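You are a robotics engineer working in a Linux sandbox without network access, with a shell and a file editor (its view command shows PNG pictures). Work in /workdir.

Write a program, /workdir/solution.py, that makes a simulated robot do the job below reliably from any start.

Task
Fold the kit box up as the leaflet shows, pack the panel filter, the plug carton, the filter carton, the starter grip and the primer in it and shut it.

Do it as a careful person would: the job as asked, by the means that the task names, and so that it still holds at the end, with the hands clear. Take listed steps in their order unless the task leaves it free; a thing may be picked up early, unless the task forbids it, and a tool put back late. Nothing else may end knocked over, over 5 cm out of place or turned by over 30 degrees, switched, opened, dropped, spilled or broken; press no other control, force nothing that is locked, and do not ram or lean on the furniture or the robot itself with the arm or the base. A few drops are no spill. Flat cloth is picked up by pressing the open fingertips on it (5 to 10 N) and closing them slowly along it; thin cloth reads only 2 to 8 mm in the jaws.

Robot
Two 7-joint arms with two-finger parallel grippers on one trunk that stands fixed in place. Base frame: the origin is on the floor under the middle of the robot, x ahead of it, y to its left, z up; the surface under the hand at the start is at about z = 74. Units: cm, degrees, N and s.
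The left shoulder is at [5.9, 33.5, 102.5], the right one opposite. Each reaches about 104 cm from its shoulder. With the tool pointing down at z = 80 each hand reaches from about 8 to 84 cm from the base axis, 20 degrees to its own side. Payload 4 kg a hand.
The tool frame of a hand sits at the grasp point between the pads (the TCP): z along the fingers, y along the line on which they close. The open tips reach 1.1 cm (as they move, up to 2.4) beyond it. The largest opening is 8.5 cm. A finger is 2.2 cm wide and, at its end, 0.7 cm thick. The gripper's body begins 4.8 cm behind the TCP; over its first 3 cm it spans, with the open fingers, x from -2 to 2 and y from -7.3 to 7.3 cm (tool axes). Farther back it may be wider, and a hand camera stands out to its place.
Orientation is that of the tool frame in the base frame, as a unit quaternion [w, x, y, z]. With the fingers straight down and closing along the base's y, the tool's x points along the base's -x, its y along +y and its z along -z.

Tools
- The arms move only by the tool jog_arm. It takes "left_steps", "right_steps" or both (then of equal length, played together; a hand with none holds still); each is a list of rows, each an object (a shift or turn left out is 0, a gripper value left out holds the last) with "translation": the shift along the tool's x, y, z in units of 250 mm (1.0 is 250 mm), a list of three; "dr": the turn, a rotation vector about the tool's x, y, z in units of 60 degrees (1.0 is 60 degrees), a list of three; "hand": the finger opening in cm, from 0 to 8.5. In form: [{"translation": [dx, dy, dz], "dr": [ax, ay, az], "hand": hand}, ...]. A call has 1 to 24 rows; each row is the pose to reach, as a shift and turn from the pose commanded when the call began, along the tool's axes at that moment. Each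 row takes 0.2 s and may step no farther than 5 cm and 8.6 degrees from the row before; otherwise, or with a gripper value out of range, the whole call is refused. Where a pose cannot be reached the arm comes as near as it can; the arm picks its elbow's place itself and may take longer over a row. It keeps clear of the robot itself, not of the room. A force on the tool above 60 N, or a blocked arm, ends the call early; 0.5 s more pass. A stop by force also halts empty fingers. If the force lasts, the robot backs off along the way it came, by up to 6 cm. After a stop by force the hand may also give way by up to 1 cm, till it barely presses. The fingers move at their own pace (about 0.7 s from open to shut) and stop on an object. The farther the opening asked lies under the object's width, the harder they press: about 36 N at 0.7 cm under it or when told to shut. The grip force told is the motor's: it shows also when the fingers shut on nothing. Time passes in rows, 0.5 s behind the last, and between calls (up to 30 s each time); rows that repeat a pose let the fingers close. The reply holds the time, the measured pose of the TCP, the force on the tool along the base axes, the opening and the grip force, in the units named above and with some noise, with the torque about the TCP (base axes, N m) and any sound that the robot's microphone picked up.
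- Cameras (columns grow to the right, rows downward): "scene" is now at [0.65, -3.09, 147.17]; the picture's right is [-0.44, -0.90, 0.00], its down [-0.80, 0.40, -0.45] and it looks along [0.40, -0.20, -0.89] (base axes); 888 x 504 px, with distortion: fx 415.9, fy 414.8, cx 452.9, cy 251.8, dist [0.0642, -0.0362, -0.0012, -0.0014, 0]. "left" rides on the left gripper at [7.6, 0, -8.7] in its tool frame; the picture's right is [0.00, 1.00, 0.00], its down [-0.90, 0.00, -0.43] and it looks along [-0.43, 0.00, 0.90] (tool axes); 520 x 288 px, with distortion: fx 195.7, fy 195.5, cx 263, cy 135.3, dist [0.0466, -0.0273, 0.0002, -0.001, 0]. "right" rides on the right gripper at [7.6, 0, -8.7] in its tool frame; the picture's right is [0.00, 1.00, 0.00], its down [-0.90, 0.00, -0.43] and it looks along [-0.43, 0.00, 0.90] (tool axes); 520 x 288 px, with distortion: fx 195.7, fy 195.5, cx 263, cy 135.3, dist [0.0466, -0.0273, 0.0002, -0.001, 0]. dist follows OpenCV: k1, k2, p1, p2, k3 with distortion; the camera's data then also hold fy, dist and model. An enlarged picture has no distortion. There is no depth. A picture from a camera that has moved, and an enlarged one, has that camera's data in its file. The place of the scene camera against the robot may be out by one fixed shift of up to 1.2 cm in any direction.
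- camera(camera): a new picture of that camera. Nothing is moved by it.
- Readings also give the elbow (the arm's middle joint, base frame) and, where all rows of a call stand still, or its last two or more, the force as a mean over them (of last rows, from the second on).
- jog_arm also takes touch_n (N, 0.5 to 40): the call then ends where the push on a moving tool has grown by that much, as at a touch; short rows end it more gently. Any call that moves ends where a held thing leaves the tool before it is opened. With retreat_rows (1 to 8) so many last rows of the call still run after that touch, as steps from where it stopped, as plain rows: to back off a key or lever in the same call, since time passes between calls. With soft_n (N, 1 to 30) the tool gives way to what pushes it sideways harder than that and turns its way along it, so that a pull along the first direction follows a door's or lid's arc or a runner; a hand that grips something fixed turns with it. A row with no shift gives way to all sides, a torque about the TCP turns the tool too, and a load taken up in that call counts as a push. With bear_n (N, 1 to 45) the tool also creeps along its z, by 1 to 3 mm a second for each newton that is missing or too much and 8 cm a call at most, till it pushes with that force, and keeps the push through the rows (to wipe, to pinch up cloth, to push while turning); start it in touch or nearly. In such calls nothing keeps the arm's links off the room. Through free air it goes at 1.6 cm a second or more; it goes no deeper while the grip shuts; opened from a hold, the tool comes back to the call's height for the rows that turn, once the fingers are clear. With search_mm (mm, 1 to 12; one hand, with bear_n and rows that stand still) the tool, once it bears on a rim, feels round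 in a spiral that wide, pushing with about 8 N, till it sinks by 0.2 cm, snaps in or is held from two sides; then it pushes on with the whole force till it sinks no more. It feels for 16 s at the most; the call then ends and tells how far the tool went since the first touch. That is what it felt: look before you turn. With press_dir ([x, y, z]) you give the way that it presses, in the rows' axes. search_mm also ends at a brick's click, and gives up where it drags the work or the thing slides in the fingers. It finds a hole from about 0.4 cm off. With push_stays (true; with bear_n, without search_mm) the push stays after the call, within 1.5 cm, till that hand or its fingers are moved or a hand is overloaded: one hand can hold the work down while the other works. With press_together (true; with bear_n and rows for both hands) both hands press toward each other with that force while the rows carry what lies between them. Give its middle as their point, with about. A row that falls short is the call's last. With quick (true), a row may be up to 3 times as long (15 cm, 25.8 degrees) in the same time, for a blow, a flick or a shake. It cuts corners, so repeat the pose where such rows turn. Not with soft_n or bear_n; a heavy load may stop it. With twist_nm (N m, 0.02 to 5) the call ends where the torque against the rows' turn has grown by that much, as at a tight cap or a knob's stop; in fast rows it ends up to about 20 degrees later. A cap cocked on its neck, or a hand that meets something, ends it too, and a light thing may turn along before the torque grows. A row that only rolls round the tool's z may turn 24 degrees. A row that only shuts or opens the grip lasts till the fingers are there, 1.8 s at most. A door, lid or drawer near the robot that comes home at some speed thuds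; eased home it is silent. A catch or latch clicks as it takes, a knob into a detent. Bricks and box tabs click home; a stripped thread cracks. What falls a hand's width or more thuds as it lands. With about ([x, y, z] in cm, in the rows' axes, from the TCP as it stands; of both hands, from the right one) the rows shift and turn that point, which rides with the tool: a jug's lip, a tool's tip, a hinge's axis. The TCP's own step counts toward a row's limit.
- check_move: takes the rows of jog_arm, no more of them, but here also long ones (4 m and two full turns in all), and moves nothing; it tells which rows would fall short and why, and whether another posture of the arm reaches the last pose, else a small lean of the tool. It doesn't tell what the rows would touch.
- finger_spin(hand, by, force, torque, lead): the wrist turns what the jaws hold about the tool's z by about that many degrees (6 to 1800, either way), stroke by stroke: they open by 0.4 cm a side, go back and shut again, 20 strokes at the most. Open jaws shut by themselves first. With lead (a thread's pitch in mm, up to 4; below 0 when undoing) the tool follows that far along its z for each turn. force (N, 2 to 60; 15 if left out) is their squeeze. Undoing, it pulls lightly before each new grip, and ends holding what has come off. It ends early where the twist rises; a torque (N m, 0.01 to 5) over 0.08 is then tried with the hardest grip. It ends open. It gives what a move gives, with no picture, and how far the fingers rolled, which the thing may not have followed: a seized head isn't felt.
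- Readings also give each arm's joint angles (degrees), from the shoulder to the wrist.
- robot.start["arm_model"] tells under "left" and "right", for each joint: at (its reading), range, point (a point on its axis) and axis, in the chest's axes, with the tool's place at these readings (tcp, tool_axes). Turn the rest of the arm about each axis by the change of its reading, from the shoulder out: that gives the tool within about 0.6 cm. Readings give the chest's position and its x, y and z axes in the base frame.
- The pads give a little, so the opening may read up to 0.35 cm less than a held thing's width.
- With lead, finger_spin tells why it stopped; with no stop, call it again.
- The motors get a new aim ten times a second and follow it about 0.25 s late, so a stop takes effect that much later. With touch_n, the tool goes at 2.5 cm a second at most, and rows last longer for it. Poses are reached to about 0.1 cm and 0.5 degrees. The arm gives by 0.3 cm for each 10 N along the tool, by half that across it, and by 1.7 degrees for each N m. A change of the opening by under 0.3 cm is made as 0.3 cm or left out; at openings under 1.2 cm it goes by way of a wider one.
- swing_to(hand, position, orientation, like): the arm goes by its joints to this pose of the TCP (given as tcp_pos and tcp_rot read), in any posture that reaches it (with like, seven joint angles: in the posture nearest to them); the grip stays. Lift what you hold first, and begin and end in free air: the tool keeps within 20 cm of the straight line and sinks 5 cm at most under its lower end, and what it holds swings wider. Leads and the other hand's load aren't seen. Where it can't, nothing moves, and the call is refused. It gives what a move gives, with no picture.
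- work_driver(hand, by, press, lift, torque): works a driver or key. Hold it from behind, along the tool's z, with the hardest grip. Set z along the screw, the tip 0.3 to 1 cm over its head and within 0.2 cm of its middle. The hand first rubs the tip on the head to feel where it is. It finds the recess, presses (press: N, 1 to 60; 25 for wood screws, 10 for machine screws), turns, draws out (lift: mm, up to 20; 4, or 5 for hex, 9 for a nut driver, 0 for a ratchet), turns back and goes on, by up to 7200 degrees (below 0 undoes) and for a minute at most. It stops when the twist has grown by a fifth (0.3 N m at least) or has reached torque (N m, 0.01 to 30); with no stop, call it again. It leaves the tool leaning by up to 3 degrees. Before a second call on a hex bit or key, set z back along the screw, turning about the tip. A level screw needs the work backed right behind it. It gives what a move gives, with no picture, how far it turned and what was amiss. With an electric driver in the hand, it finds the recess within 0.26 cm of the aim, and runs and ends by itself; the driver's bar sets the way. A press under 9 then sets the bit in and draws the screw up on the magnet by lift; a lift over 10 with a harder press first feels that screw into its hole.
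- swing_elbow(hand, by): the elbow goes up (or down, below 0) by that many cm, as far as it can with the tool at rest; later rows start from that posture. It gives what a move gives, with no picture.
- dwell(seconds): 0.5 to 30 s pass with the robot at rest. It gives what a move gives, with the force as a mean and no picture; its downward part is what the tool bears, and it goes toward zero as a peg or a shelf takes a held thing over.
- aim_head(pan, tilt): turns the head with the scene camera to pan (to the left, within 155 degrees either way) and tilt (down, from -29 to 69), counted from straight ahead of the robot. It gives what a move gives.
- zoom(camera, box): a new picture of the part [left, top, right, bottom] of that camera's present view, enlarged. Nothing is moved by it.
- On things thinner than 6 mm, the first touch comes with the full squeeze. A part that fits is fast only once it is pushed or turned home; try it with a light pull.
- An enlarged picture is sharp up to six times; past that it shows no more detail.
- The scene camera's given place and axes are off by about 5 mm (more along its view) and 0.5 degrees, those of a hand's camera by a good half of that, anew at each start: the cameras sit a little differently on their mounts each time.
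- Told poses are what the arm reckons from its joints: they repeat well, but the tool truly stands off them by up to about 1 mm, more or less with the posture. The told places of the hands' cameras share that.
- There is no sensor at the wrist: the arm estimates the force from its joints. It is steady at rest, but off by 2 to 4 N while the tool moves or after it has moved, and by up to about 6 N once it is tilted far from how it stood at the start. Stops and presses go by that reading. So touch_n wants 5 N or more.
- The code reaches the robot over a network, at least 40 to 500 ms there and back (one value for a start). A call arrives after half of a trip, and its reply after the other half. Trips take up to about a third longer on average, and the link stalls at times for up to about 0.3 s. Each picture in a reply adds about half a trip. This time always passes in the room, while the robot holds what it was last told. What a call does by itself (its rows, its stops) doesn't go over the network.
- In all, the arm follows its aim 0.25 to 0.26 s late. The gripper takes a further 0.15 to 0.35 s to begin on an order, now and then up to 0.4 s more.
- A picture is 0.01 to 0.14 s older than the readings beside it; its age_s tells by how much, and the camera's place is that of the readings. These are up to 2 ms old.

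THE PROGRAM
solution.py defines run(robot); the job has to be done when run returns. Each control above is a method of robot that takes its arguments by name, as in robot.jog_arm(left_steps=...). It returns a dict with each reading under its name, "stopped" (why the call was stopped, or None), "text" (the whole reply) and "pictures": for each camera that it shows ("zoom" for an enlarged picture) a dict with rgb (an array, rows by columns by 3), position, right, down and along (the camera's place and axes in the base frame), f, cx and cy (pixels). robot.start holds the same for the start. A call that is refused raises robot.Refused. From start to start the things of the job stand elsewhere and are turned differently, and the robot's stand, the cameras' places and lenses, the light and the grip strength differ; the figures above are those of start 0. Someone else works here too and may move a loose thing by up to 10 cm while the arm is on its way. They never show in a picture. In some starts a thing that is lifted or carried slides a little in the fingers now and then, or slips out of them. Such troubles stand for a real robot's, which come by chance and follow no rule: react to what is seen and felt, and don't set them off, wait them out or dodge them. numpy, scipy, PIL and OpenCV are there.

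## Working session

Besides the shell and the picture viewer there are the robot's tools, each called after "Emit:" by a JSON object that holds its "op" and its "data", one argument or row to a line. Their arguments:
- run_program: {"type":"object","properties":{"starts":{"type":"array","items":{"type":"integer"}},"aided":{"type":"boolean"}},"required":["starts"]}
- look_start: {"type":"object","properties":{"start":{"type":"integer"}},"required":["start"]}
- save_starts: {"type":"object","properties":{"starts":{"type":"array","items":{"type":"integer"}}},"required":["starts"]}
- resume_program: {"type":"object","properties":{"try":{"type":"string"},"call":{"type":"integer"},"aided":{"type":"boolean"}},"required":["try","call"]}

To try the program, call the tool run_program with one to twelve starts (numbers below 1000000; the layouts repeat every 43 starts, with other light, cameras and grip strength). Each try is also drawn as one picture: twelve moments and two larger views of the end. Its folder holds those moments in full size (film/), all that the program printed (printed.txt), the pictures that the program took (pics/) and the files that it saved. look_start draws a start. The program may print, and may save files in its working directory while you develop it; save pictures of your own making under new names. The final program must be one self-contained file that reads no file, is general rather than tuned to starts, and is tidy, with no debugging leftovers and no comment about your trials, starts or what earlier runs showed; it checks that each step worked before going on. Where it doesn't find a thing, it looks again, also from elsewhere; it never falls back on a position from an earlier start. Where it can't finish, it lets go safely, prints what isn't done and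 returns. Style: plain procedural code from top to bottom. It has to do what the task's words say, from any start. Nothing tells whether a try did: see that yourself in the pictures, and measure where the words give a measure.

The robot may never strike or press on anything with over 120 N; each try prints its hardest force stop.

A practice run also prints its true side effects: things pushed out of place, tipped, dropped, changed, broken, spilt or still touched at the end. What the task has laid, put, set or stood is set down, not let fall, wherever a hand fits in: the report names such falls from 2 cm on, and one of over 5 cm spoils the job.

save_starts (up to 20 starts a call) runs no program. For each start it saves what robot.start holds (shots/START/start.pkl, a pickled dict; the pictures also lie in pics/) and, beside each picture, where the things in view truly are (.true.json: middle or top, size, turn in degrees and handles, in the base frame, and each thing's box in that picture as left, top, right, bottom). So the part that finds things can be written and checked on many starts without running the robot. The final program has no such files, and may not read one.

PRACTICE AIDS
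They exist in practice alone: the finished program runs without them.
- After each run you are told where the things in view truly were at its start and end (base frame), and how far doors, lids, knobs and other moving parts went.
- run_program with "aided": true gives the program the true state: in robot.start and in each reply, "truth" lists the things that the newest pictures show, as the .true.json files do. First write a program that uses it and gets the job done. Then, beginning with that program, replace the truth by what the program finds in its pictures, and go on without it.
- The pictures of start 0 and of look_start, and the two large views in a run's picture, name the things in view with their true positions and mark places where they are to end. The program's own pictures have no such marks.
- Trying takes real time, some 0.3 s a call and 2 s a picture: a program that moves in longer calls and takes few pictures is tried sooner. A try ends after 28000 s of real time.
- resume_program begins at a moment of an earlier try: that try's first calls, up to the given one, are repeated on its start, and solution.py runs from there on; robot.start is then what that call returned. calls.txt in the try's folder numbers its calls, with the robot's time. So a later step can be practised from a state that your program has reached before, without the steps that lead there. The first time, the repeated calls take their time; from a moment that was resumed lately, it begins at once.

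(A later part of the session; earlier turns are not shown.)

Emit:
{"op": "run_program", "data": {
  "starts": [26,27,28,29,30,31,32]
}}

```text
start 26: the program ran to its end; ended at 845 s after 417 calls; force stops 0; side effects: none; picture: runs/088_start26/film.png
truly, at the start (base frame, cm): kit box middle [46.1, 8.0, 74.1], turned -79.0 degrees; panel filter middle [23.6, 17.0, 75.0], turned 179.0 degrees; kit box inside top [46.3, 8.0, 74.3], turned -79.0 degrees; plug carton middle [32.6, 32.5, 75.1], turned -22.0 degrees; filter carton middle [36.2, -27.2, 75.1], turned -118.0 degrees; starter grip middle [29.3, -9.9, 74.9], turned -97.0 degrees; primer middle [36.7, 25.1, 75.1], turned 166.0 degrees; kit box right side middle [48.5, -3.9, 74.1], turned to 0.0 degrees (shut 90.0, open 0.0); kit box right back ear middle [57.9, -2.0, 74.1], turned to 0.0 degrees (shut 90.0, open 0.0); kit box right front ear middle [39.0, -5.8, 74.1], turned to -0.0 degrees (shut 90.0, open 0.0); kit box right lid wing middle [66.9, 0.9, 74.1], turned to 0.0 degrees (shut 90.0, open 0.0); kit box back wall middle [55.6, 9.9, 74.1], turned to -0.0 degrees (shut 90.0, open 0.0); kit box left back ear middle [53.1, 21.7, 74.1], turned to 0.0 degrees (shut 90.0, open 0.0); kit box left side middle [43.7, 19.8, 74.1], turned to 0.0 degrees (shut 90.0, open 0.0); kit box left lid wing middle [62.6, 22.5, 74.1], turned to 0.0 degrees (shut 90.0, open 0.0); kit box front wall middle [36.7, 6.0, 74.1], turned to -0.0 degrees (shut 90.0, open 0.0)
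truly, at the end (base frame, cm): kit box middle [45.3, 10.0, 74.1], turned -77.0 degrees; panel filter middle [42.8, 14.7, 75.3], turned -167.0 degrees; kit box inside top [45.5, 10.1, 74.3], turned -77.0 degrees; plug carton middle [49.9, 7.2, 75.4], turned -77.0 degrees; filter carton middle [45.2, 4.1, 75.4], turned -167.0 degrees; starter grip middle [44.1, 8.9, 75.2], turned -167.0 degrees; primer middle [48.2, 15.9, 75.4], turned -178.0 degrees; kit box left side middle [43.2, 19.5, 76.6], turned to 89.6 degrees (shut 90.0, open 0.0); kit box right side middle [47.5, 0.6, 76.6], turned to 89.6 degrees (shut 90.0, open 0.0); kit box left lid wing middle [43.7, 19.1, 77.0], turned to 89.3 degrees (shut 90.0, open 0.0); kit box right lid wing middle [47.8, 1.2, 77.0], turned to 90.4 degrees (shut 90.0, open 0.0); kit box right front ear middle [40.1, 1.9, 76.6], turned to 89.6 degrees (shut 90.0, open 0.0); kit box left front ear middle [37.1, 15.1, 76.6], turned to 89.6 degrees (shut 90.0, open 0.0); kit box left back ear middle [50.4, 18.3, 76.6], turned to 89.7 degrees (shut 90.0, open 0.0); kit box right back ear middle [53.5, 4.8, 76.6], turned to 89.8 degrees (shut 90.0, open 0.0); kit box wall top middle [38.6, 8.5, 79.1], turned to 76.1 degrees (shut 90.0, open 0.0)
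truly, parts that move: kit box right side turns from 90 (shut) to 0 (open) degrees: 0 at the start, 0 to 150 on the way, 89.6 at the end; kit box right back ear turns from 90 (shut) to 0 (open) degrees: 0 at the start, -38.5 to 155.2 on the way, 89.8 at the end; kit box right front ear turns from 90 (shut) to 0 (open) degrees: -0 at the start, -38.5 to 156.2 on the way, 89.6 at the end; kit box right lid wing turns from 90 (shut) to 0 (open) degrees: 0 at the start, 0 to 172 on the way, 90.4 at the end; kit box back wall turns from 90 (shut) to 0 (open) degrees: -0 at the start, -0 to 90.5 on the way, 87.1 at the end; kit box left back ear turns from 90 (shut) to 0 (open) degrees: 0 at the start, -42.1 to 156.9 on the way, 89.7 at the end; kit box left side turns from 90 (shut) to 0 (open) degrees: 0 at the start, 0 to 151 on the way, 89.6 at the end; kit box left lid wing turns from 90 (shut) to 0 (open) degrees: 0 at the start, 0 to 171.5 on the way, 89.3 at the end
Trouble on the way to pack the plug carton: the plug carton is not in the hand.
The kit box is folded, packed and shut.

start 27: the program ran to its end; ended at 786 s after 403 calls; force stops 0; side effects: none; picture: runs/088_start27/film.png
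truly, at the start (base frame, cm): kit box middle [53.1, 9.8, 74.1], turned -85.0 degrees; panel filter middle [48.4, 36.3, 75.0], turned 116.0 degrees; kit box inside top [53.2, 9.8, 74.3], turned -85.0 degrees; plug carton middle [61.7, 46.0, 75.1], turned 128.0 degrees; filter carton middle [58.1, -18.9, 75.1], turned 43.0 degrees; starter grip middle [39.0, -14.3, 74.9], turned 13.0 degrees; primer middle [70.6, 29.3, 75.1], turned 13.0 degrees; kit box right side middle [54.1, -2.3, 74.1], turned to 0.0 degrees (shut 90.0, open 0.0); kit box left side middle [52.0, 21.9, 74.1], turned to 0.0 degrees (shut 90.0, open 0.0); kit box right front ear middle [44.4, -3.1, 74.1], turned to -0.0 degrees (shut 90.0, open 0.0); kit box right back ear middle [63.6, -1.4, 74.1], turned to 0.0 degrees (shut 90.0, open 0.0); kit box left front ear middle [42.3, 21.0, 74.1], turned to -0.0 degrees (shut 90.0, open 0.0); kit box left back ear middle [61.5, 22.7, 74.1], turned to 0.0 degrees (shut 90.0, open 0.0); kit box front wall middle [43.5, 9.0, 74.1], turned to -0.0 degrees (shut 90.0, open 0.0); kit box right lid wing middle [73.0, 0.4, 74.1], turned to 0.0 degrees (shut 90.0, open 0.0); kit box wall top middle [40.7, 8.7, 74.1], turned to -0.0 degrees (shut 90.0, open 0.0)
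truly, at the end (base frame, cm): kit box middle [47.5, 10.2, 74.1], turned -78.0 degrees; panel filter middle [45.0, 14.7, 75.3], turned -168.0 degrees; kit box inside top [47.6, 10.2, 74.3], turned -78.0 degrees; plug carton middle [51.9, 7.3, 75.4], turned 102.0 degrees; filter carton middle [47.2, 4.2, 75.4], turned 12.0 degrees; starter grip middle [46.2, 9.0, 75.2], turned 12.0 degrees; primer middle [50.5, 15.8, 75.4], turned 26.0 degrees; kit box left side middle [45.5, 19.7, 76.6], turned to 89.3 degrees (shut 90.0, open 0.0); kit box left lid wing middle [46.0, 19.3, 77.1], turned to 89.1 degrees (shut 90.0, open 0.0); kit box right side middle [49.4, 0.7, 76.6], turned to 89.3 degrees (shut 90.0, open 0.0); kit box right lid wing middle [49.7, 1.2, 77.1], turned to 89.2 degrees (shut 90.0, open 0.0); kit box right front ear middle [42.1, 2.2, 76.6], turned to 89.6 degrees (shut 90.0, open 0.0); kit box left front ear middle [39.4, 15.4, 76.6], turned to 89.6 degrees (shut 90.0, open 0.0); kit box left back ear middle [52.8, 18.3, 76.6], turned to 89.7 degrees (shut 90.0, open 0.0); kit box right back ear middle [55.6, 4.8, 76.6], turned to 89.7 degrees (shut 90.0, open 0.0); kit box wall top middle [40.8, 8.8, 79.1], turned to 74.8 degrees (shut 90.0, open 0.0)
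truly, parts that move: kit box right side turns from 90 (shut) to 0 (open) degrees: 0 at the start, 0 to 149.8 on the way, 89.3 at the end; kit box left side turns from 90 (shut) to 0 (open) degrees: 0 at the start, 0 to 150.8 on the way, 89.3 at the end; kit box right front ear turns from 90 (shut) to 0 (open) degrees: -0 at the start, -37.7 to 157.5 on the way, 89.6 at the end; kit box right back ear turns from 90 (shut) to 0 (open) degrees: 0 at the start, -37.7 to 156 on the way, 89.7 at the end; kit box left front ear turns from 90 (shut) to 0 (open) degrees: -0 at the start, -41.5 to 158.1 on the way, 89.6 at the end; kit box left back ear turns from 90 (shut) to 0 (open) degrees: 0 at the start, -41.4 to 155.5 on the way, 89.7 at the end; kit box front wall turns from 90 (shut) to 0 (open) degrees: -0 at the start, -0 to 91.4 on the way, 89.6 at the end; kit box right lid wing turns from 90 (shut) to 0 (open) degrees: 0 at the start, 0 to 170.8 on the way, 89.2 at the end
The kit box is folded, packed and shut.

start 28: the program ran to its end; ended at 770 s after 402 calls; force stops 0; side effects: none; picture: runs/088_start28/film.png
truly, at the start (base frame, cm): kit box middle [39.8, -4.4, 74.1], turned -83.0 degrees; panel filter middle [39.6, 20.4, 75.0], turned -79.0 degrees; kit box inside top [40.0, -4.4, 74.3], turned -83.0 degrees; plug carton middle [72.5, 13.6, 75.1], turned -1.0 degrees; filter carton middle [56.3, -26.7, 75.1], turned 148.0 degrees; starter grip middle [38.1, -26.1, 74.9], turned 92.0 degrees; primer middle [43.9, 30.6, 75.1], turned -135.0 degrees; kit box left back ear middle [48.0, 8.7, 74.1], turned to 0.0 degrees (shut 90.0, open 0.0); kit box left lid wing middle [57.5, 8.7, 74.1], turned to 0.0 degrees (shut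 90.0, open 0.0); kit box left side middle [38.4, 7.6, 74.1], turned to 0.0 degrees (shut 90.0, open 0.0); kit box right side middle [41.2, -16.5, 74.1], turned to 0.0 degrees (shut 90.0, open 0.0); kit box right back ear middle [50.7, -15.4, 74.1], turned to 0.0 degrees (shut 90.0, open 0.0); kit box right front ear middle [31.5, -17.6, 74.1], turned to -0.0 degrees (shut 90.0, open 0.0); kit box back wall middle [49.4, -3.3, 74.1], turned to -0.0 degrees (shut 90.0, open 0.0); kit box lid middle [58.4, -2.3, 74.1], turned to -0.0 degrees (shut 90.0, open 0.0); kit box front wall middle [30.3, -5.5, 74.1], turned to -0.0 degrees (shut 90.0, open 0.0)
truly, at the end (base frame, cm): kit box middle [43.2, -4.0, 74.1], turned -103.0 degrees; kit box inside top [43.4, -4.0, 74.3], turned -103.0 degrees; kit box right side middle [41.1, -13.4, 76.6], turned to 89.4 degrees (shut 90.0, open 0.0); kit box right lid wing middle [41.6, -13.1, 77.1], turned to 89.1 degrees (shut 90.0, open 0.0); kit box left side middle [45.4, 5.5, 76.6], turned to 89.4 degrees (shut 90.0, open 0.0); kit box left lid wing middle [45.7, 4.9, 77.1], turned to 89.3 degrees (shut 90.0, open 0.0); kit box right front ear middle [35.1, -9.0, 76.6], turned to 89.6 degrees (shut 90.0, open 0.0); kit box left front ear middle [38.1, 4.1, 76.6], turned to 89.6 degrees (shut 90.0, open 0.0); kit box right back ear middle [48.4, -12.2, 76.6], turned to 89.7 degrees (shut 90.0, open 0.0); kit box left back ear middle [51.4, 1.3, 76.6], turned to 89.7 degrees (shut 90.0, open 0.0); kit box wall top middle [36.6, -2.5, 79.1], turned to 76.2 degrees (shut 90.0, open 0.0); kit box lid middle [43.9, -4.1, 78.9], turned to 93.7 degrees (shut 90.0, open 0.0); kit box inner wall middle [36.9, -2.5, 76.8], turned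 to 102.7 degrees (shut 90.0, open 0.0); kit box lid flap middle [37.4, -2.6, 76.8], turned to 86.1 degrees (shut 90.0, open 0.0); kit box front wall middle [36.2, -2.4, 76.6], turned to 89.6 degrees (shut 90.0, open 0.0); kit box back wall middle [50.3, -5.6, 76.6], turned to 87.5 degrees (shut 90.0, open 0.0)
truly, parts that move: kit box left back ear turns from 90 (shut) to 0 (open) degrees: 0 at the start, -42.6 to 155.9 on the way, 89.7 at the end; kit box left lid wing turns from 90 (shut) to 0 (open) degrees: 0 at the start, 0 to 171.4 on the way, 89.3 at the end; kit box left side turns from 90 (shut) to 0 (open) degrees: 0 at the start, 0 to 151.1 on the way, 89.4 at the end; kit box right side turns from 90 (shut) to 0 (open) degrees: 0 at the start, 0 to 150.3 on the way, 89.4 at the end; kit box right back ear turns from 90 (shut) to 0 (open) degrees: 0 at the start, -39.5 to 156.4 on the way, 89.7 at the end; kit box right front ear turns from 90 (shut) to 0 (open) degrees: -0 at the start, -39.5 to 158.1 on the way, 89.6 at the end; kit box back wall turns from 90 (shut) to 0 (open) degrees: -0 at the start, -0.1 to 90.5 on the way, 87.5 at the end; kit box lid turns from 90 (shut) to 0 (open) degrees: -0 at the start, -0 to 93.7 on the way, 93.7 at the end
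The kit box is folded, packed and shut.

start 29: the program ran to its end; ended at 854 s after 421 calls; force stops 0; side effects: none; picture: runs/088_start29/film.png
truly, at the start (base frame, cm): kit box middle [42.3, 1.4, 74.1], turned -101.0 degrees; panel filter middle [58.8, 31.7, 75.0], turned 178.0 degrees; kit box inside top [42.5, 1.4, 74.3], turned -101.0 degrees; plug carton middle [29.4, 26.5, 75.1], turned 151.0 degrees; filter carton middle [43.2, -19.4, 75.1], turned -72.0 degrees; starter grip middle [35.9, -27.2, 74.9], turned -168.0 degrees; primer middle [62.8, 18.3, 75.1], turned 40.0 degrees; kit box right back ear middle [49.4, -12.3, 74.1], turned to 0.0 degrees (shut 90.0, open 0.0); kit box right lid wing middle [58.9, -13.0, 74.1], turned to 0.0 degrees (shut 90.0, open 0.0); kit box right side middle [40.0, -10.5, 74.1], turned to 0.0 degrees (shut 90.0, open 0.0); leaflet middle [64.2, -40.8, 87.3], turned -90.0 degrees; kit box back wall middle [51.8, -0.4, 74.1], turned to -0.0 degrees (shut 90.0, open 0.0); kit box left side middle [44.6, 13.3, 74.1], turned to 0.0 degrees (shut 90.0, open 0.0); kit box lid middle [60.7, -2.1, 74.1], turned to -0.0 degrees (shut 90.0, open 0.0); kit box left back ear middle [54.0, 11.5, 74.1], turned to 0.0 degrees (shut 90.0, open 0.0); kit box left front ear middle [35.0, 15.1, 74.1], turned to -0.0 degrees (shut 90.0, open 0.0)
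truly, at the end (base frame, cm): kit box middle [44.3, 9.9, 74.1], turned -82.0 degrees; panel filter middle [42.3, 14.7, 75.3], turned -172.0 degrees; kit box inside top [44.4, 10.0, 74.3], turned -82.0 degrees; plug carton middle [48.6, 6.8, 75.4], turned 98.0 degrees; filter carton middle [43.8, 4.0, 75.4], turned -172.0 degrees; starter grip middle [43.0, 8.9, 75.2], turned -172.0 degrees; primer middle [47.7, 15.4, 75.4], turned 33.0 degrees; kit box left side middle [42.9, 19.5, 76.6], turned to 89.4 degrees (shut 90.0, open 0.0); kit box left lid wing middle [43.4, 19.1, 77.1], turned to 90.0 degrees (shut 90.0, open 0.0); kit box right side middle [45.6, 0.3, 76.6], turned to 89.4 degrees (shut 90.0, open 0.0); kit box right lid wing middle [46.0, 0.9, 77.1], turned to 89.0 degrees (shut 90.0, open 0.0); kit box right front ear middle [38.4, 2.3, 76.6], turned to 89.6 degrees (shut 90.0, open 0.0); kit box left front ear middle [36.6, 15.7, 76.6], turned to 89.6 degrees (shut 90.0, open 0.0); kit box left back ear middle [50.1, 17.7, 76.6], turned to 89.7 degrees (shut 90.0, open 0.0); kit box right back ear middle [52.0, 4.0, 76.6], turned to 89.7 degrees (shut 90.0, open 0.0); kit box wall top middle [37.5, 9.0, 79.1], turned to 77.0 degrees (shut 90.0, open 0.0)
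truly, parts that move: kit box right back ear turns from 90 (shut) to 0 (open) degrees: 0 at the start, -34.4 to 156.6 on the way, 89.7 at the end; kit box right lid wing turns from 90 (shut) to 0 (open) degrees: 0 at the start, 0 to 169.9 on the way, 89 at the end; kit box right side turns from 90 (shut) to 0 (open) degrees: 0 at the start, 0 to 148.9 on the way, 89.4 at the end; kit box back wall turns from 90 (shut) to 0 (open) degrees: -0 at the start, -0.3 to 90.5 on the way, 87.6 at the end; kit box left side turns from 90 (shut) to 0 (open) degrees: 0 at the start, 0 to 150.5 on the way, 89.4 at the end; kit box lid turns from 90 (shut) to 0 (open) degrees: -0 at the start, -0 to 93.4 on the way, 93.4 at the end; kit box left back ear turns from 90 (shut) to 0 (open) degrees: 0 at the start, -40 to 154.7 on the way, 89.7 at the end; kit box left front ear turns from 90 (shut) to 0 (open) degrees: -0 at the start, -40 to 157.7 on the way, 89.6 at the end
The kit box is folded, packed and shut.

start 30: the program ran to its end; ended at 834 s after 415 calls; force stops 0; side effects: none; picture: runs/088_start30/film.png
truly, at the start (base frame, cm): kit box middle [47.0, 2.4, 74.1], turned -125.0 degrees; panel filter middle [52.0, 27.4, 75.0], turned 113.0 degrees; kit box inside top [47.2, 2.3, 74.3], turned -125.0 degrees; plug carton middle [40.7, 29.1, 75.1], turned 120.0 degrees; filter carton middle [37.4, -18.0, 75.1], turned -64.0 degrees; starter grip middle [34.1, -25.9, 74.9], turned -22.0 degrees; primer middle [51.7, 40.2, 75.1], turned 13.0 degrees; kit box left front ear middle [45.9, 17.9, 74.1], turned to -0.0 degrees (shut 90.0, open 0.0); kit box left side middle [53.9, 12.3, 74.1], turned to 0.0 degrees (shut 90.0, open 0.0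); kit box right back ear middle [48.0, -13.0, 74.1], turned to 0.0 degrees (shut 90.0, open 0.0); kit box right side middle [40.1, -7.6, 74.1], turned to 0.0 degrees (shut 90.0, open 0.0); kit box right lid wing middle [56.4, -17.6, 74.1], turned to 0.0 degrees (shut 90.0, open 0.0); kit box back wall middle [54.9, -3.1, 74.1], turned to -0.0 degrees (shut 90.0, open 0.0); kit box right front ear middle [32.1, -2.0, 74.1], turned to -0.0 degrees (shut 90.0, open 0.0); kit box left back ear middle [61.8, 6.9, 74.1], turned to 0.0 degrees (shut 90.0, open 0.0); kit box front wall middle [39.1, 7.9, 74.1], turned to -0.0 degrees (shut 90.0, open 0.0)
truly, at the end (base frame, cm): kit box middle [44.4, -2.1, 74.1], turned -102.0 degrees; kit box inside top [44.5, -2.2, 74.3], turned -102.0 degrees; kit box right side middle [42.4, -11.6, 76.6], turned to 89.5 degrees (shut 90.0, open 0.0); kit box right lid wing middle [43.0, -11.2, 77.0], turned to 90.0 degrees (shut 90.0, open 0.0); kit box left side middle [46.3, 7.3, 76.6], turned to 89.5 degrees (shut 90.0, open 0.0); kit box left lid wing middle [46.7, 6.8, 77.0], turned to 89.3 degrees (shut 90.0, open 0.0); kit box right front ear middle [36.3, -7.4, 76.6], turned to 89.6 degrees (shut 90.0, open 0.0); kit box right back ear middle [49.7, -10.3, 76.6], turned to 89.8 degrees (shut 90.0, open 0.0); kit box left back ear middle [52.5, 3.2, 76.6], turned to 89.8 degrees (shut 90.0, open 0.0); kit box wall top middle [37.7, -0.8, 79.1], turned to 75.1 degrees (shut 90.0, open 0.0); kit box lid middle [45.1, -2.3, 78.8], turned to 94.2 degrees (shut 90.0, open 0.0); kit box inner wall middle [38.0, -0.8, 76.8], turned to 103.8 degrees (shut 90.0, open 0.0); kit box front wall middle [37.4, -0.7, 76.6], turned to 89.6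 degrees (shut 90.0, open 0.0); kit box lid flap middle [38.5, -0.9, 76.6], turned to 85.5 degrees (shut 90.0, open 0.0); kit box back wall middle [51.5, -3.6, 76.6], turned to 87.5 degrees (shut 90.0, open 0.0)
truly, parts that move: kit box left front ear turns from 90 (shut) to 0 (open) degrees: -0 at the start, -33.4 to 157.3 on the way, 89.6 at the end; kit box left side turns from 90 (shut) to 0 (open) degrees: 0 at the start, 0 to 148.7 on the way, 89.5 at the end; kit box right back ear turns from 90 (shut) to 0 (open) degrees: 0 at the start, -44.9 to 156.4 on the way, 89.8 at the end; kit box right side turns from 90 (shut) to 0 (open) degrees: 0 at the start, 0 to 151.8 on the way, 89.5 at the end; kit box right lid wing turns from 90 (shut) to 0 (open) degrees: 0 at the start, 0 to 172 on the way, 90 at the end; kit box back wall turns from 90 (shut) to 0 (open) degrees: -0 at the start, -0.2 to 90.5 on the way, 87.5 at the end; kit box right front ear turns from 90 (shut) to 0 (open) degrees: -0 at the start, -44.9 to 157.1 on the way, 89.6 at the end; kit box left back ear turns from 90 (shut) to 0 (open) degrees: 0 at the start, -33.3 to 154.8 on the way, 89.8 at the end
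The kit box is folded, packed and shut.

start 31: the program ran to its end; ended at 821 s after 416 calls; force stops 0; side effects: none; picture: runs/088_start31/film.png
truly, at the start (base frame, cm): kit box middle [48.9, 11.1, 74.1], turned -96.0 degrees; panel filter middle [37.0, 43.9, 75.0], turned -57.0 degrees; kit box inside top [49.0, 11.0, 74.3], turned -96.0 degrees; plug carton middle [29.8, 24.0, 75.1], turned -117.0 degrees; filter carton middle [34.7, -16.2, 75.1], turned -72.0 degrees; starter grip middle [33.0, -26.9, 74.9], turned -155.0 degrees; primer middle [32.7, 35.6, 75.1], turned -98.0 degrees; kit box right side middle [47.6, -1.0, 74.1], turned to 0.0 degrees (shut 90.0, open 0.0); kit box right front ear middle [37.9, 0.1, 74.1], turned to -0.0 degrees (shut 90.0, open 0.0); kit box right back ear middle [57.1, -2.0, 74.1], turned to 0.0 degrees (shut 90.0, open 0.0); kit box left front ear middle [40.5, 24.1, 74.1], turned to -0.0 degrees (shut 90.0, open 0.0); kit box front wall middle [39.3, 12.1, 74.1], turned to -0.0 degrees (shut 90.0, open 0.0); kit box left side middle [50.2, 23.1, 74.1], turned to 0.0 degrees (shut 90.0, open 0.0); kit box wall top middle [36.5, 12.4, 74.1], turned to -0.0 degrees (shut 90.0, open 0.0); kit box back wall middle [58.4, 10.0, 74.1], turned to -0.0 degrees (shut 90.0, open 0.0); kit box right lid wing middle [66.6, -2.0, 74.1], turned to 0.0 degrees (shut 90.0, open 0.0)
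truly, at the end (base frame, cm): kit box middle [45.2, 13.8, 74.1], turned -82.0 degrees; panel filter middle [43.3, 18.6, 75.3], turned 7.0 degrees; kit box inside top [45.3, 13.9, 74.3], turned -82.0 degrees; plug carton middle [49.3, 10.6, 75.4], turned -82.0 degrees; filter carton middle [44.7, 7.8, 75.4], turned -172.0 degrees; starter grip middle [43.9, 12.8, 75.2], turned -172.0 degrees; primer middle [48.5, 19.2, 75.4], turned -96.0 degrees; kit box left side middle [43.9, 23.4, 76.6], turned to 89.6 degrees (shut 90.0, open 0.0); kit box left lid wing middle [44.4, 23.0, 77.0], turned to 89.6 degrees (shut 90.0, open 0.0); kit box right side middle [46.5, 4.3, 76.6], turned to 89.6 degrees (shut 90.0, open 0.0); kit box right lid wing middle [46.9, 4.8, 77.0], turned to 89.2 degrees (shut 90.0, open 0.0); kit box left front ear middle [37.5, 19.6, 76.6], turned to 89.6 degrees (shut 90.0, open 0.0); kit box right front ear middle [39.3, 6.2, 76.6], turned to 89.6 degrees (shut 90.0, open 0.0); kit box left back ear middle [51.0, 21.6, 76.6], turned to 89.8 degrees (shut 90.0, open 0.0); kit box right back ear middle [52.9, 7.9, 76.6], turned to 89.8 degrees (shut 90.0, open 0.0); kit box wall top middle [38.4, 12.9, 79.1], turned to 76.0 degrees (shut 90.0, open 0.0)
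truly, parts that move: kit box right side turns from 90 (shut) to 0 (open) degrees: 0 at the start, 0 to 150.7 on the way, 89.6 at the end; kit box right front ear turns from 90 (shut) to 0 (open) degrees: -0 at the start, -41.1 to 158.4 on the way, 89.6 at the end; kit box right back ear turns from 90 (shut) to 0 (open) degrees: 0 at the start, -41 to 156 on the way, 89.8 at the end; kit box left front ear turns from 90 (shut) to 0 (open) degrees: -0 at the start, -44.4 to 157.6 on the way, 89.6 at the end; kit box front wall turns from 90 (shut) to 0 (open) degrees: -0 at the start, -0.1 to 90.8 on the way, 89.6 at the end; kit box left side turns from 90 (shut) to 0 (open) degrees: 0 at the start, 0 to 151.7 on the way, 89.6 at the end; kit box wall top turns from 90 (shut) to 0 (open) degrees: -0 at the start, -0 to 79.9 on the way, 76 at the end; kit box back wall turns from 90 (shut) to 0 (open) degrees: -0 at the start, -0 to 90.5 on the way, 87.5 at the end
The kit box is folded, packed and shut.

start 32: the program ran to its end; ended at 924 s after 437 calls; force stops 0; side effects: none; picture: runs/088_start32/film.png
truly, at the start (base frame, cm): kit box middle [55.3, 13.8, 74.1], turned -25.0 degrees; panel filter middle [38.3, 30.3, 75.0], turned 81.0 degrees; kit box inside top [55.4, 14.0, 74.3], turned -25.0 degrees; plug carton middle [29.7, 31.0, 75.1], turned -44.0 degrees; filter carton middle [46.9, -19.2, 75.1], turned -150.0 degrees; starter grip middle [34.5, -4.1, 74.9], turned -27.0 degrees; primer middle [27.6, 40.7, 75.1], turned 173.0 degrees; kit box left front ear middle [40.2, 10.0, 74.1], turned to -0.0 degrees (shut 90.0, open 0.0); kit box inner wall middle [49.0, 0.1, 74.1], turned to -0.0 degrees (shut 90.0, open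 0.0); kit box left lid wing middle [53.2, 35.7, 74.1], turned to 0.0 degrees (shut 90.0, open 0.0); kit box wall top middle [50.1, 2.5, 74.1], turned to -0.0 degrees (shut 90.0, open 0.0); kit box front wall middle [51.3, 5.1, 74.1], turned to -0.0 degrees (shut 90.0, open 0.0); kit box left back ear middle [48.3, 27.6, 74.1], turned to 0.0 degrees (shut 90.0, open 0.0); kit box left side middle [44.3, 18.9, 74.1], turned to 0.0 degrees (shut 90.0, open 0.0); kit box lid flap middle [66.7, 38.7, 74.1], turned to 0.0 degrees (shut 90.0, open 0.0); kit box lid middle [63.1, 30.8, 74.1], turned to 0.0 degrees (shut 90.0, open 0.0)
truly, at the end (base frame, cm): kit box middle [44.9, 13.8, 74.1], turned -82.0 degrees; panel filter middle [42.8, 18.6, 75.3], turned -172.0 degrees; kit box inside top [45.0, 13.8, 74.3], turned -82.0 degrees; plug carton middle [48.9, 10.5, 75.4], turned -83.0 degrees; filter carton middle [44.2, 8.0, 75.4], turned -173.0 degrees; starter grip middle [43.6, 12.9, 75.2], turned 9.0 degrees; primer middle [48.2, 19.2, 75.4], turned 177.0 degrees; kit box left side middle [43.6, 23.4, 76.6], turned to 89.5 degrees (shut 90.0, open 0.0); kit box right side middle [46.1, 4.2, 76.6], turned to 89.5 degrees (shut 90.0, open 0.0); kit box left lid wing middle [44.1, 22.9, 77.0], turned to 90.3 degrees (shut 90.0, open 0.0); kit box right lid wing middle [46.5, 4.7, 77.0], turned to 88.6 degrees (shut 90.0, open 0.0); kit box right front ear middle [39.0, 6.2, 76.6], turned to 89.6 degrees (shut 90.0, open 0.0); kit box left front ear middle [37.2, 19.6, 76.6], turned to 89.6 degrees (shut 90.0, open 0.0); kit box left back ear middle [50.7, 21.5, 76.6], turned to 89.8 degrees (shut 90.0, open 0.0); kit box right back ear middle [52.6, 7.8, 76.6],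 turned to 89.8 degrees (shut 90.0, open 0.0); kit box wall top middle [38.1, 12.9, 79.1], turned to 75.4 degrees (shut 90.0, open 0.0)
truly, parts that move: kit box left front ear turns from 90 (shut) to 0 (open) degrees: -0 at the start, -42.6 to 158.9 on the way, 89.6 at the end; kit box inner wall turns from 90 (shut) to 0 (open) degrees: -0 at the start, -0 to 142.2 on the way, 103.5 at the end; kit box left lid wing turns from 90 (shut) to 0 (open) degrees: 0 at the start, 0 to 171.9 on the way, 90.3 at the end; kit box wall top turns from 90 (shut) to 0 (open) degrees: -0 at the start, -0 to 79.8 on the way, 75.4 at the end; kit box front wall turns from 90 (shut) to 0 (open) degrees: -0 at the start, -0 to 91.3 on the way, 89.6 at the end; kit box left back ear turns from 90 (shut) to 0 (open) degrees: 0 at the start, -42.6 to 154.9 on the way, 89.8 at the end; kit box left side turns from 90 (shut) to 0 (open) degrees: 0 at the start, 0 to 151.1 on the way, 89.5 at the end; kit box lid flap turns from 90 (shut) to 0 (open) degrees: 0 at the start, 0 to 107.6 on the way, 85.6 at the end
Trouble on the way to pack the primer: the primer slipped out of the hand.
The kit box is folded, packed and shut.
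```

View /workdir/runs/088_start32/film.png

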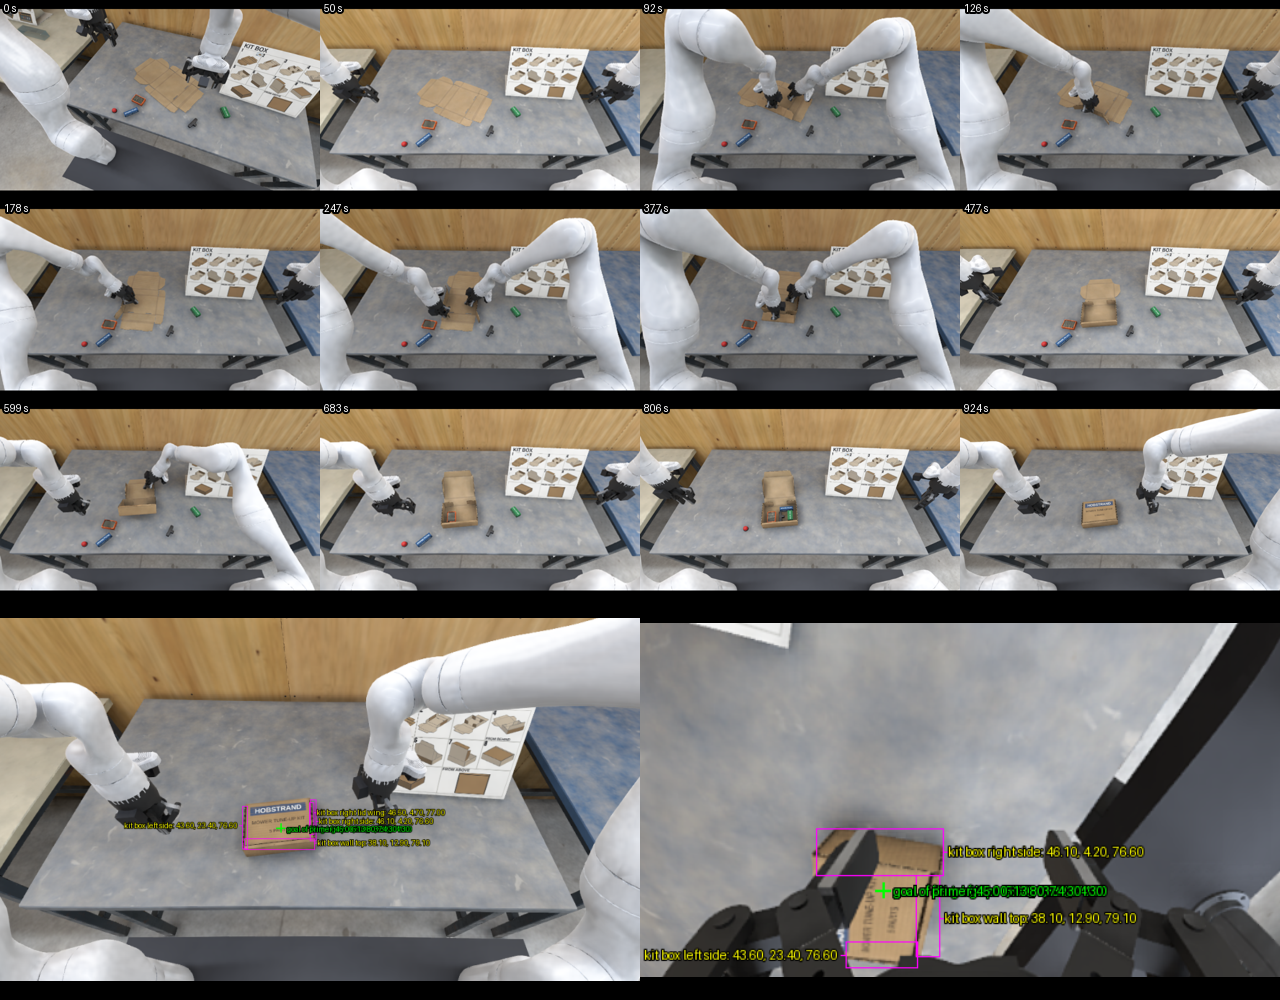

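View /workdir/runs/088_start28/film.png

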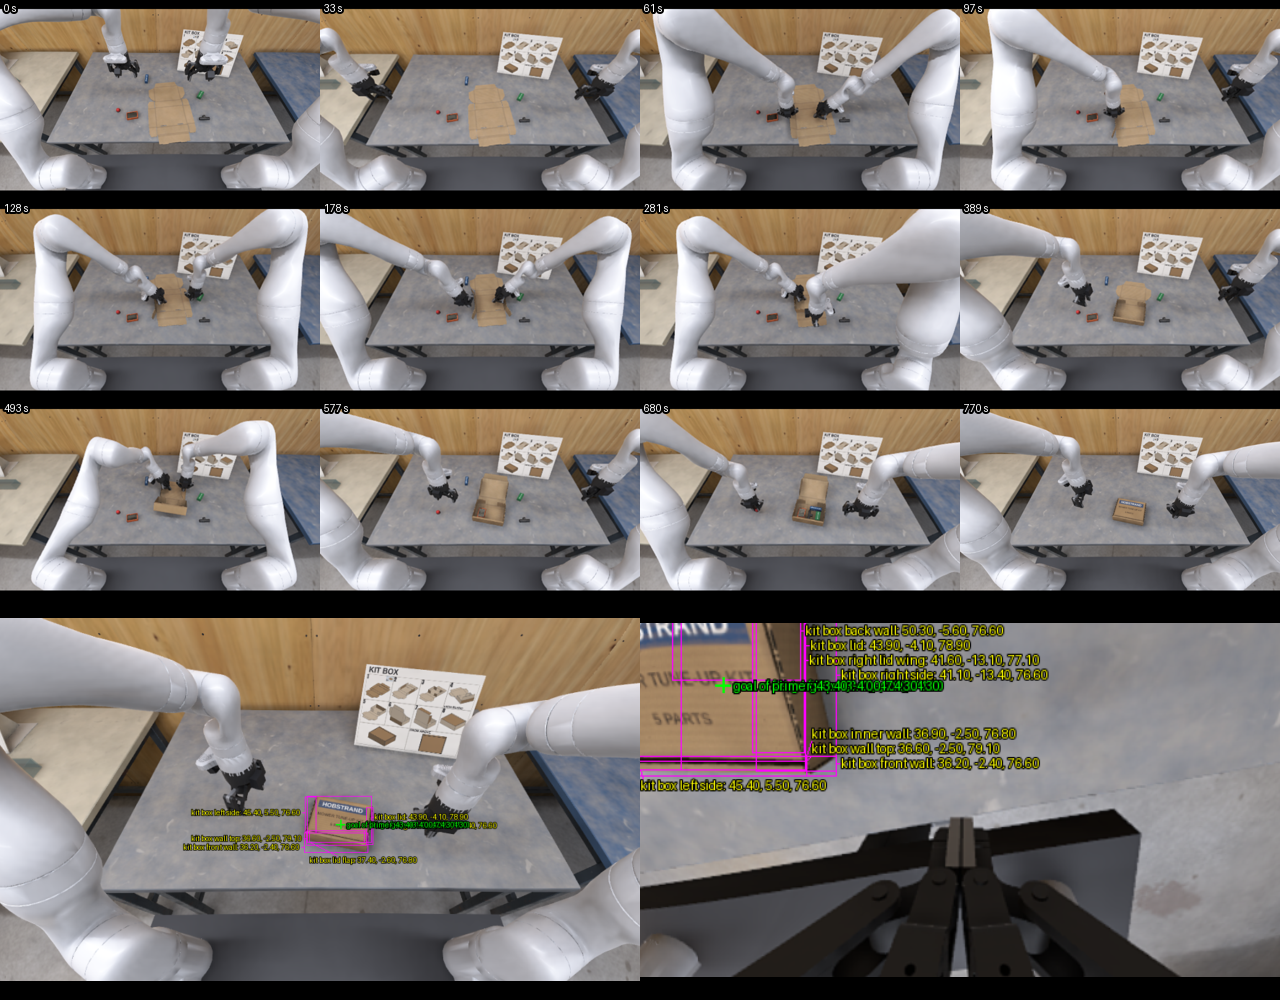

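```bash
cd /workdir && cp solution.py /tmp/solution_088.py && for s in 26 28 30 32; do echo == $s; cat runs/088_start$s/printed.txt; ls runs/088_start$s; done
```

```text
== 26
Trouble on the way to pack the plug carton: the plug carton is not in the hand.
The kit box is folded, packed and shut.
calls.txt
film
film.png
pics
printed.txt
solution.py
== 28
The kit box is folded, packed and shut.
calls.txt
film
film.png
pics
printed.txt
solution.py
== 30
The kit box is folded, packed and shut.
calls.txt
film
film.png
pics
printed.txt
solution.py
== 32
Trouble on the way to pack the primer: the primer slipped out of the hand.
The kit box is folded, packed and shut.
calls.txt
film
film.png
pics
printed.txt
solution.py
```

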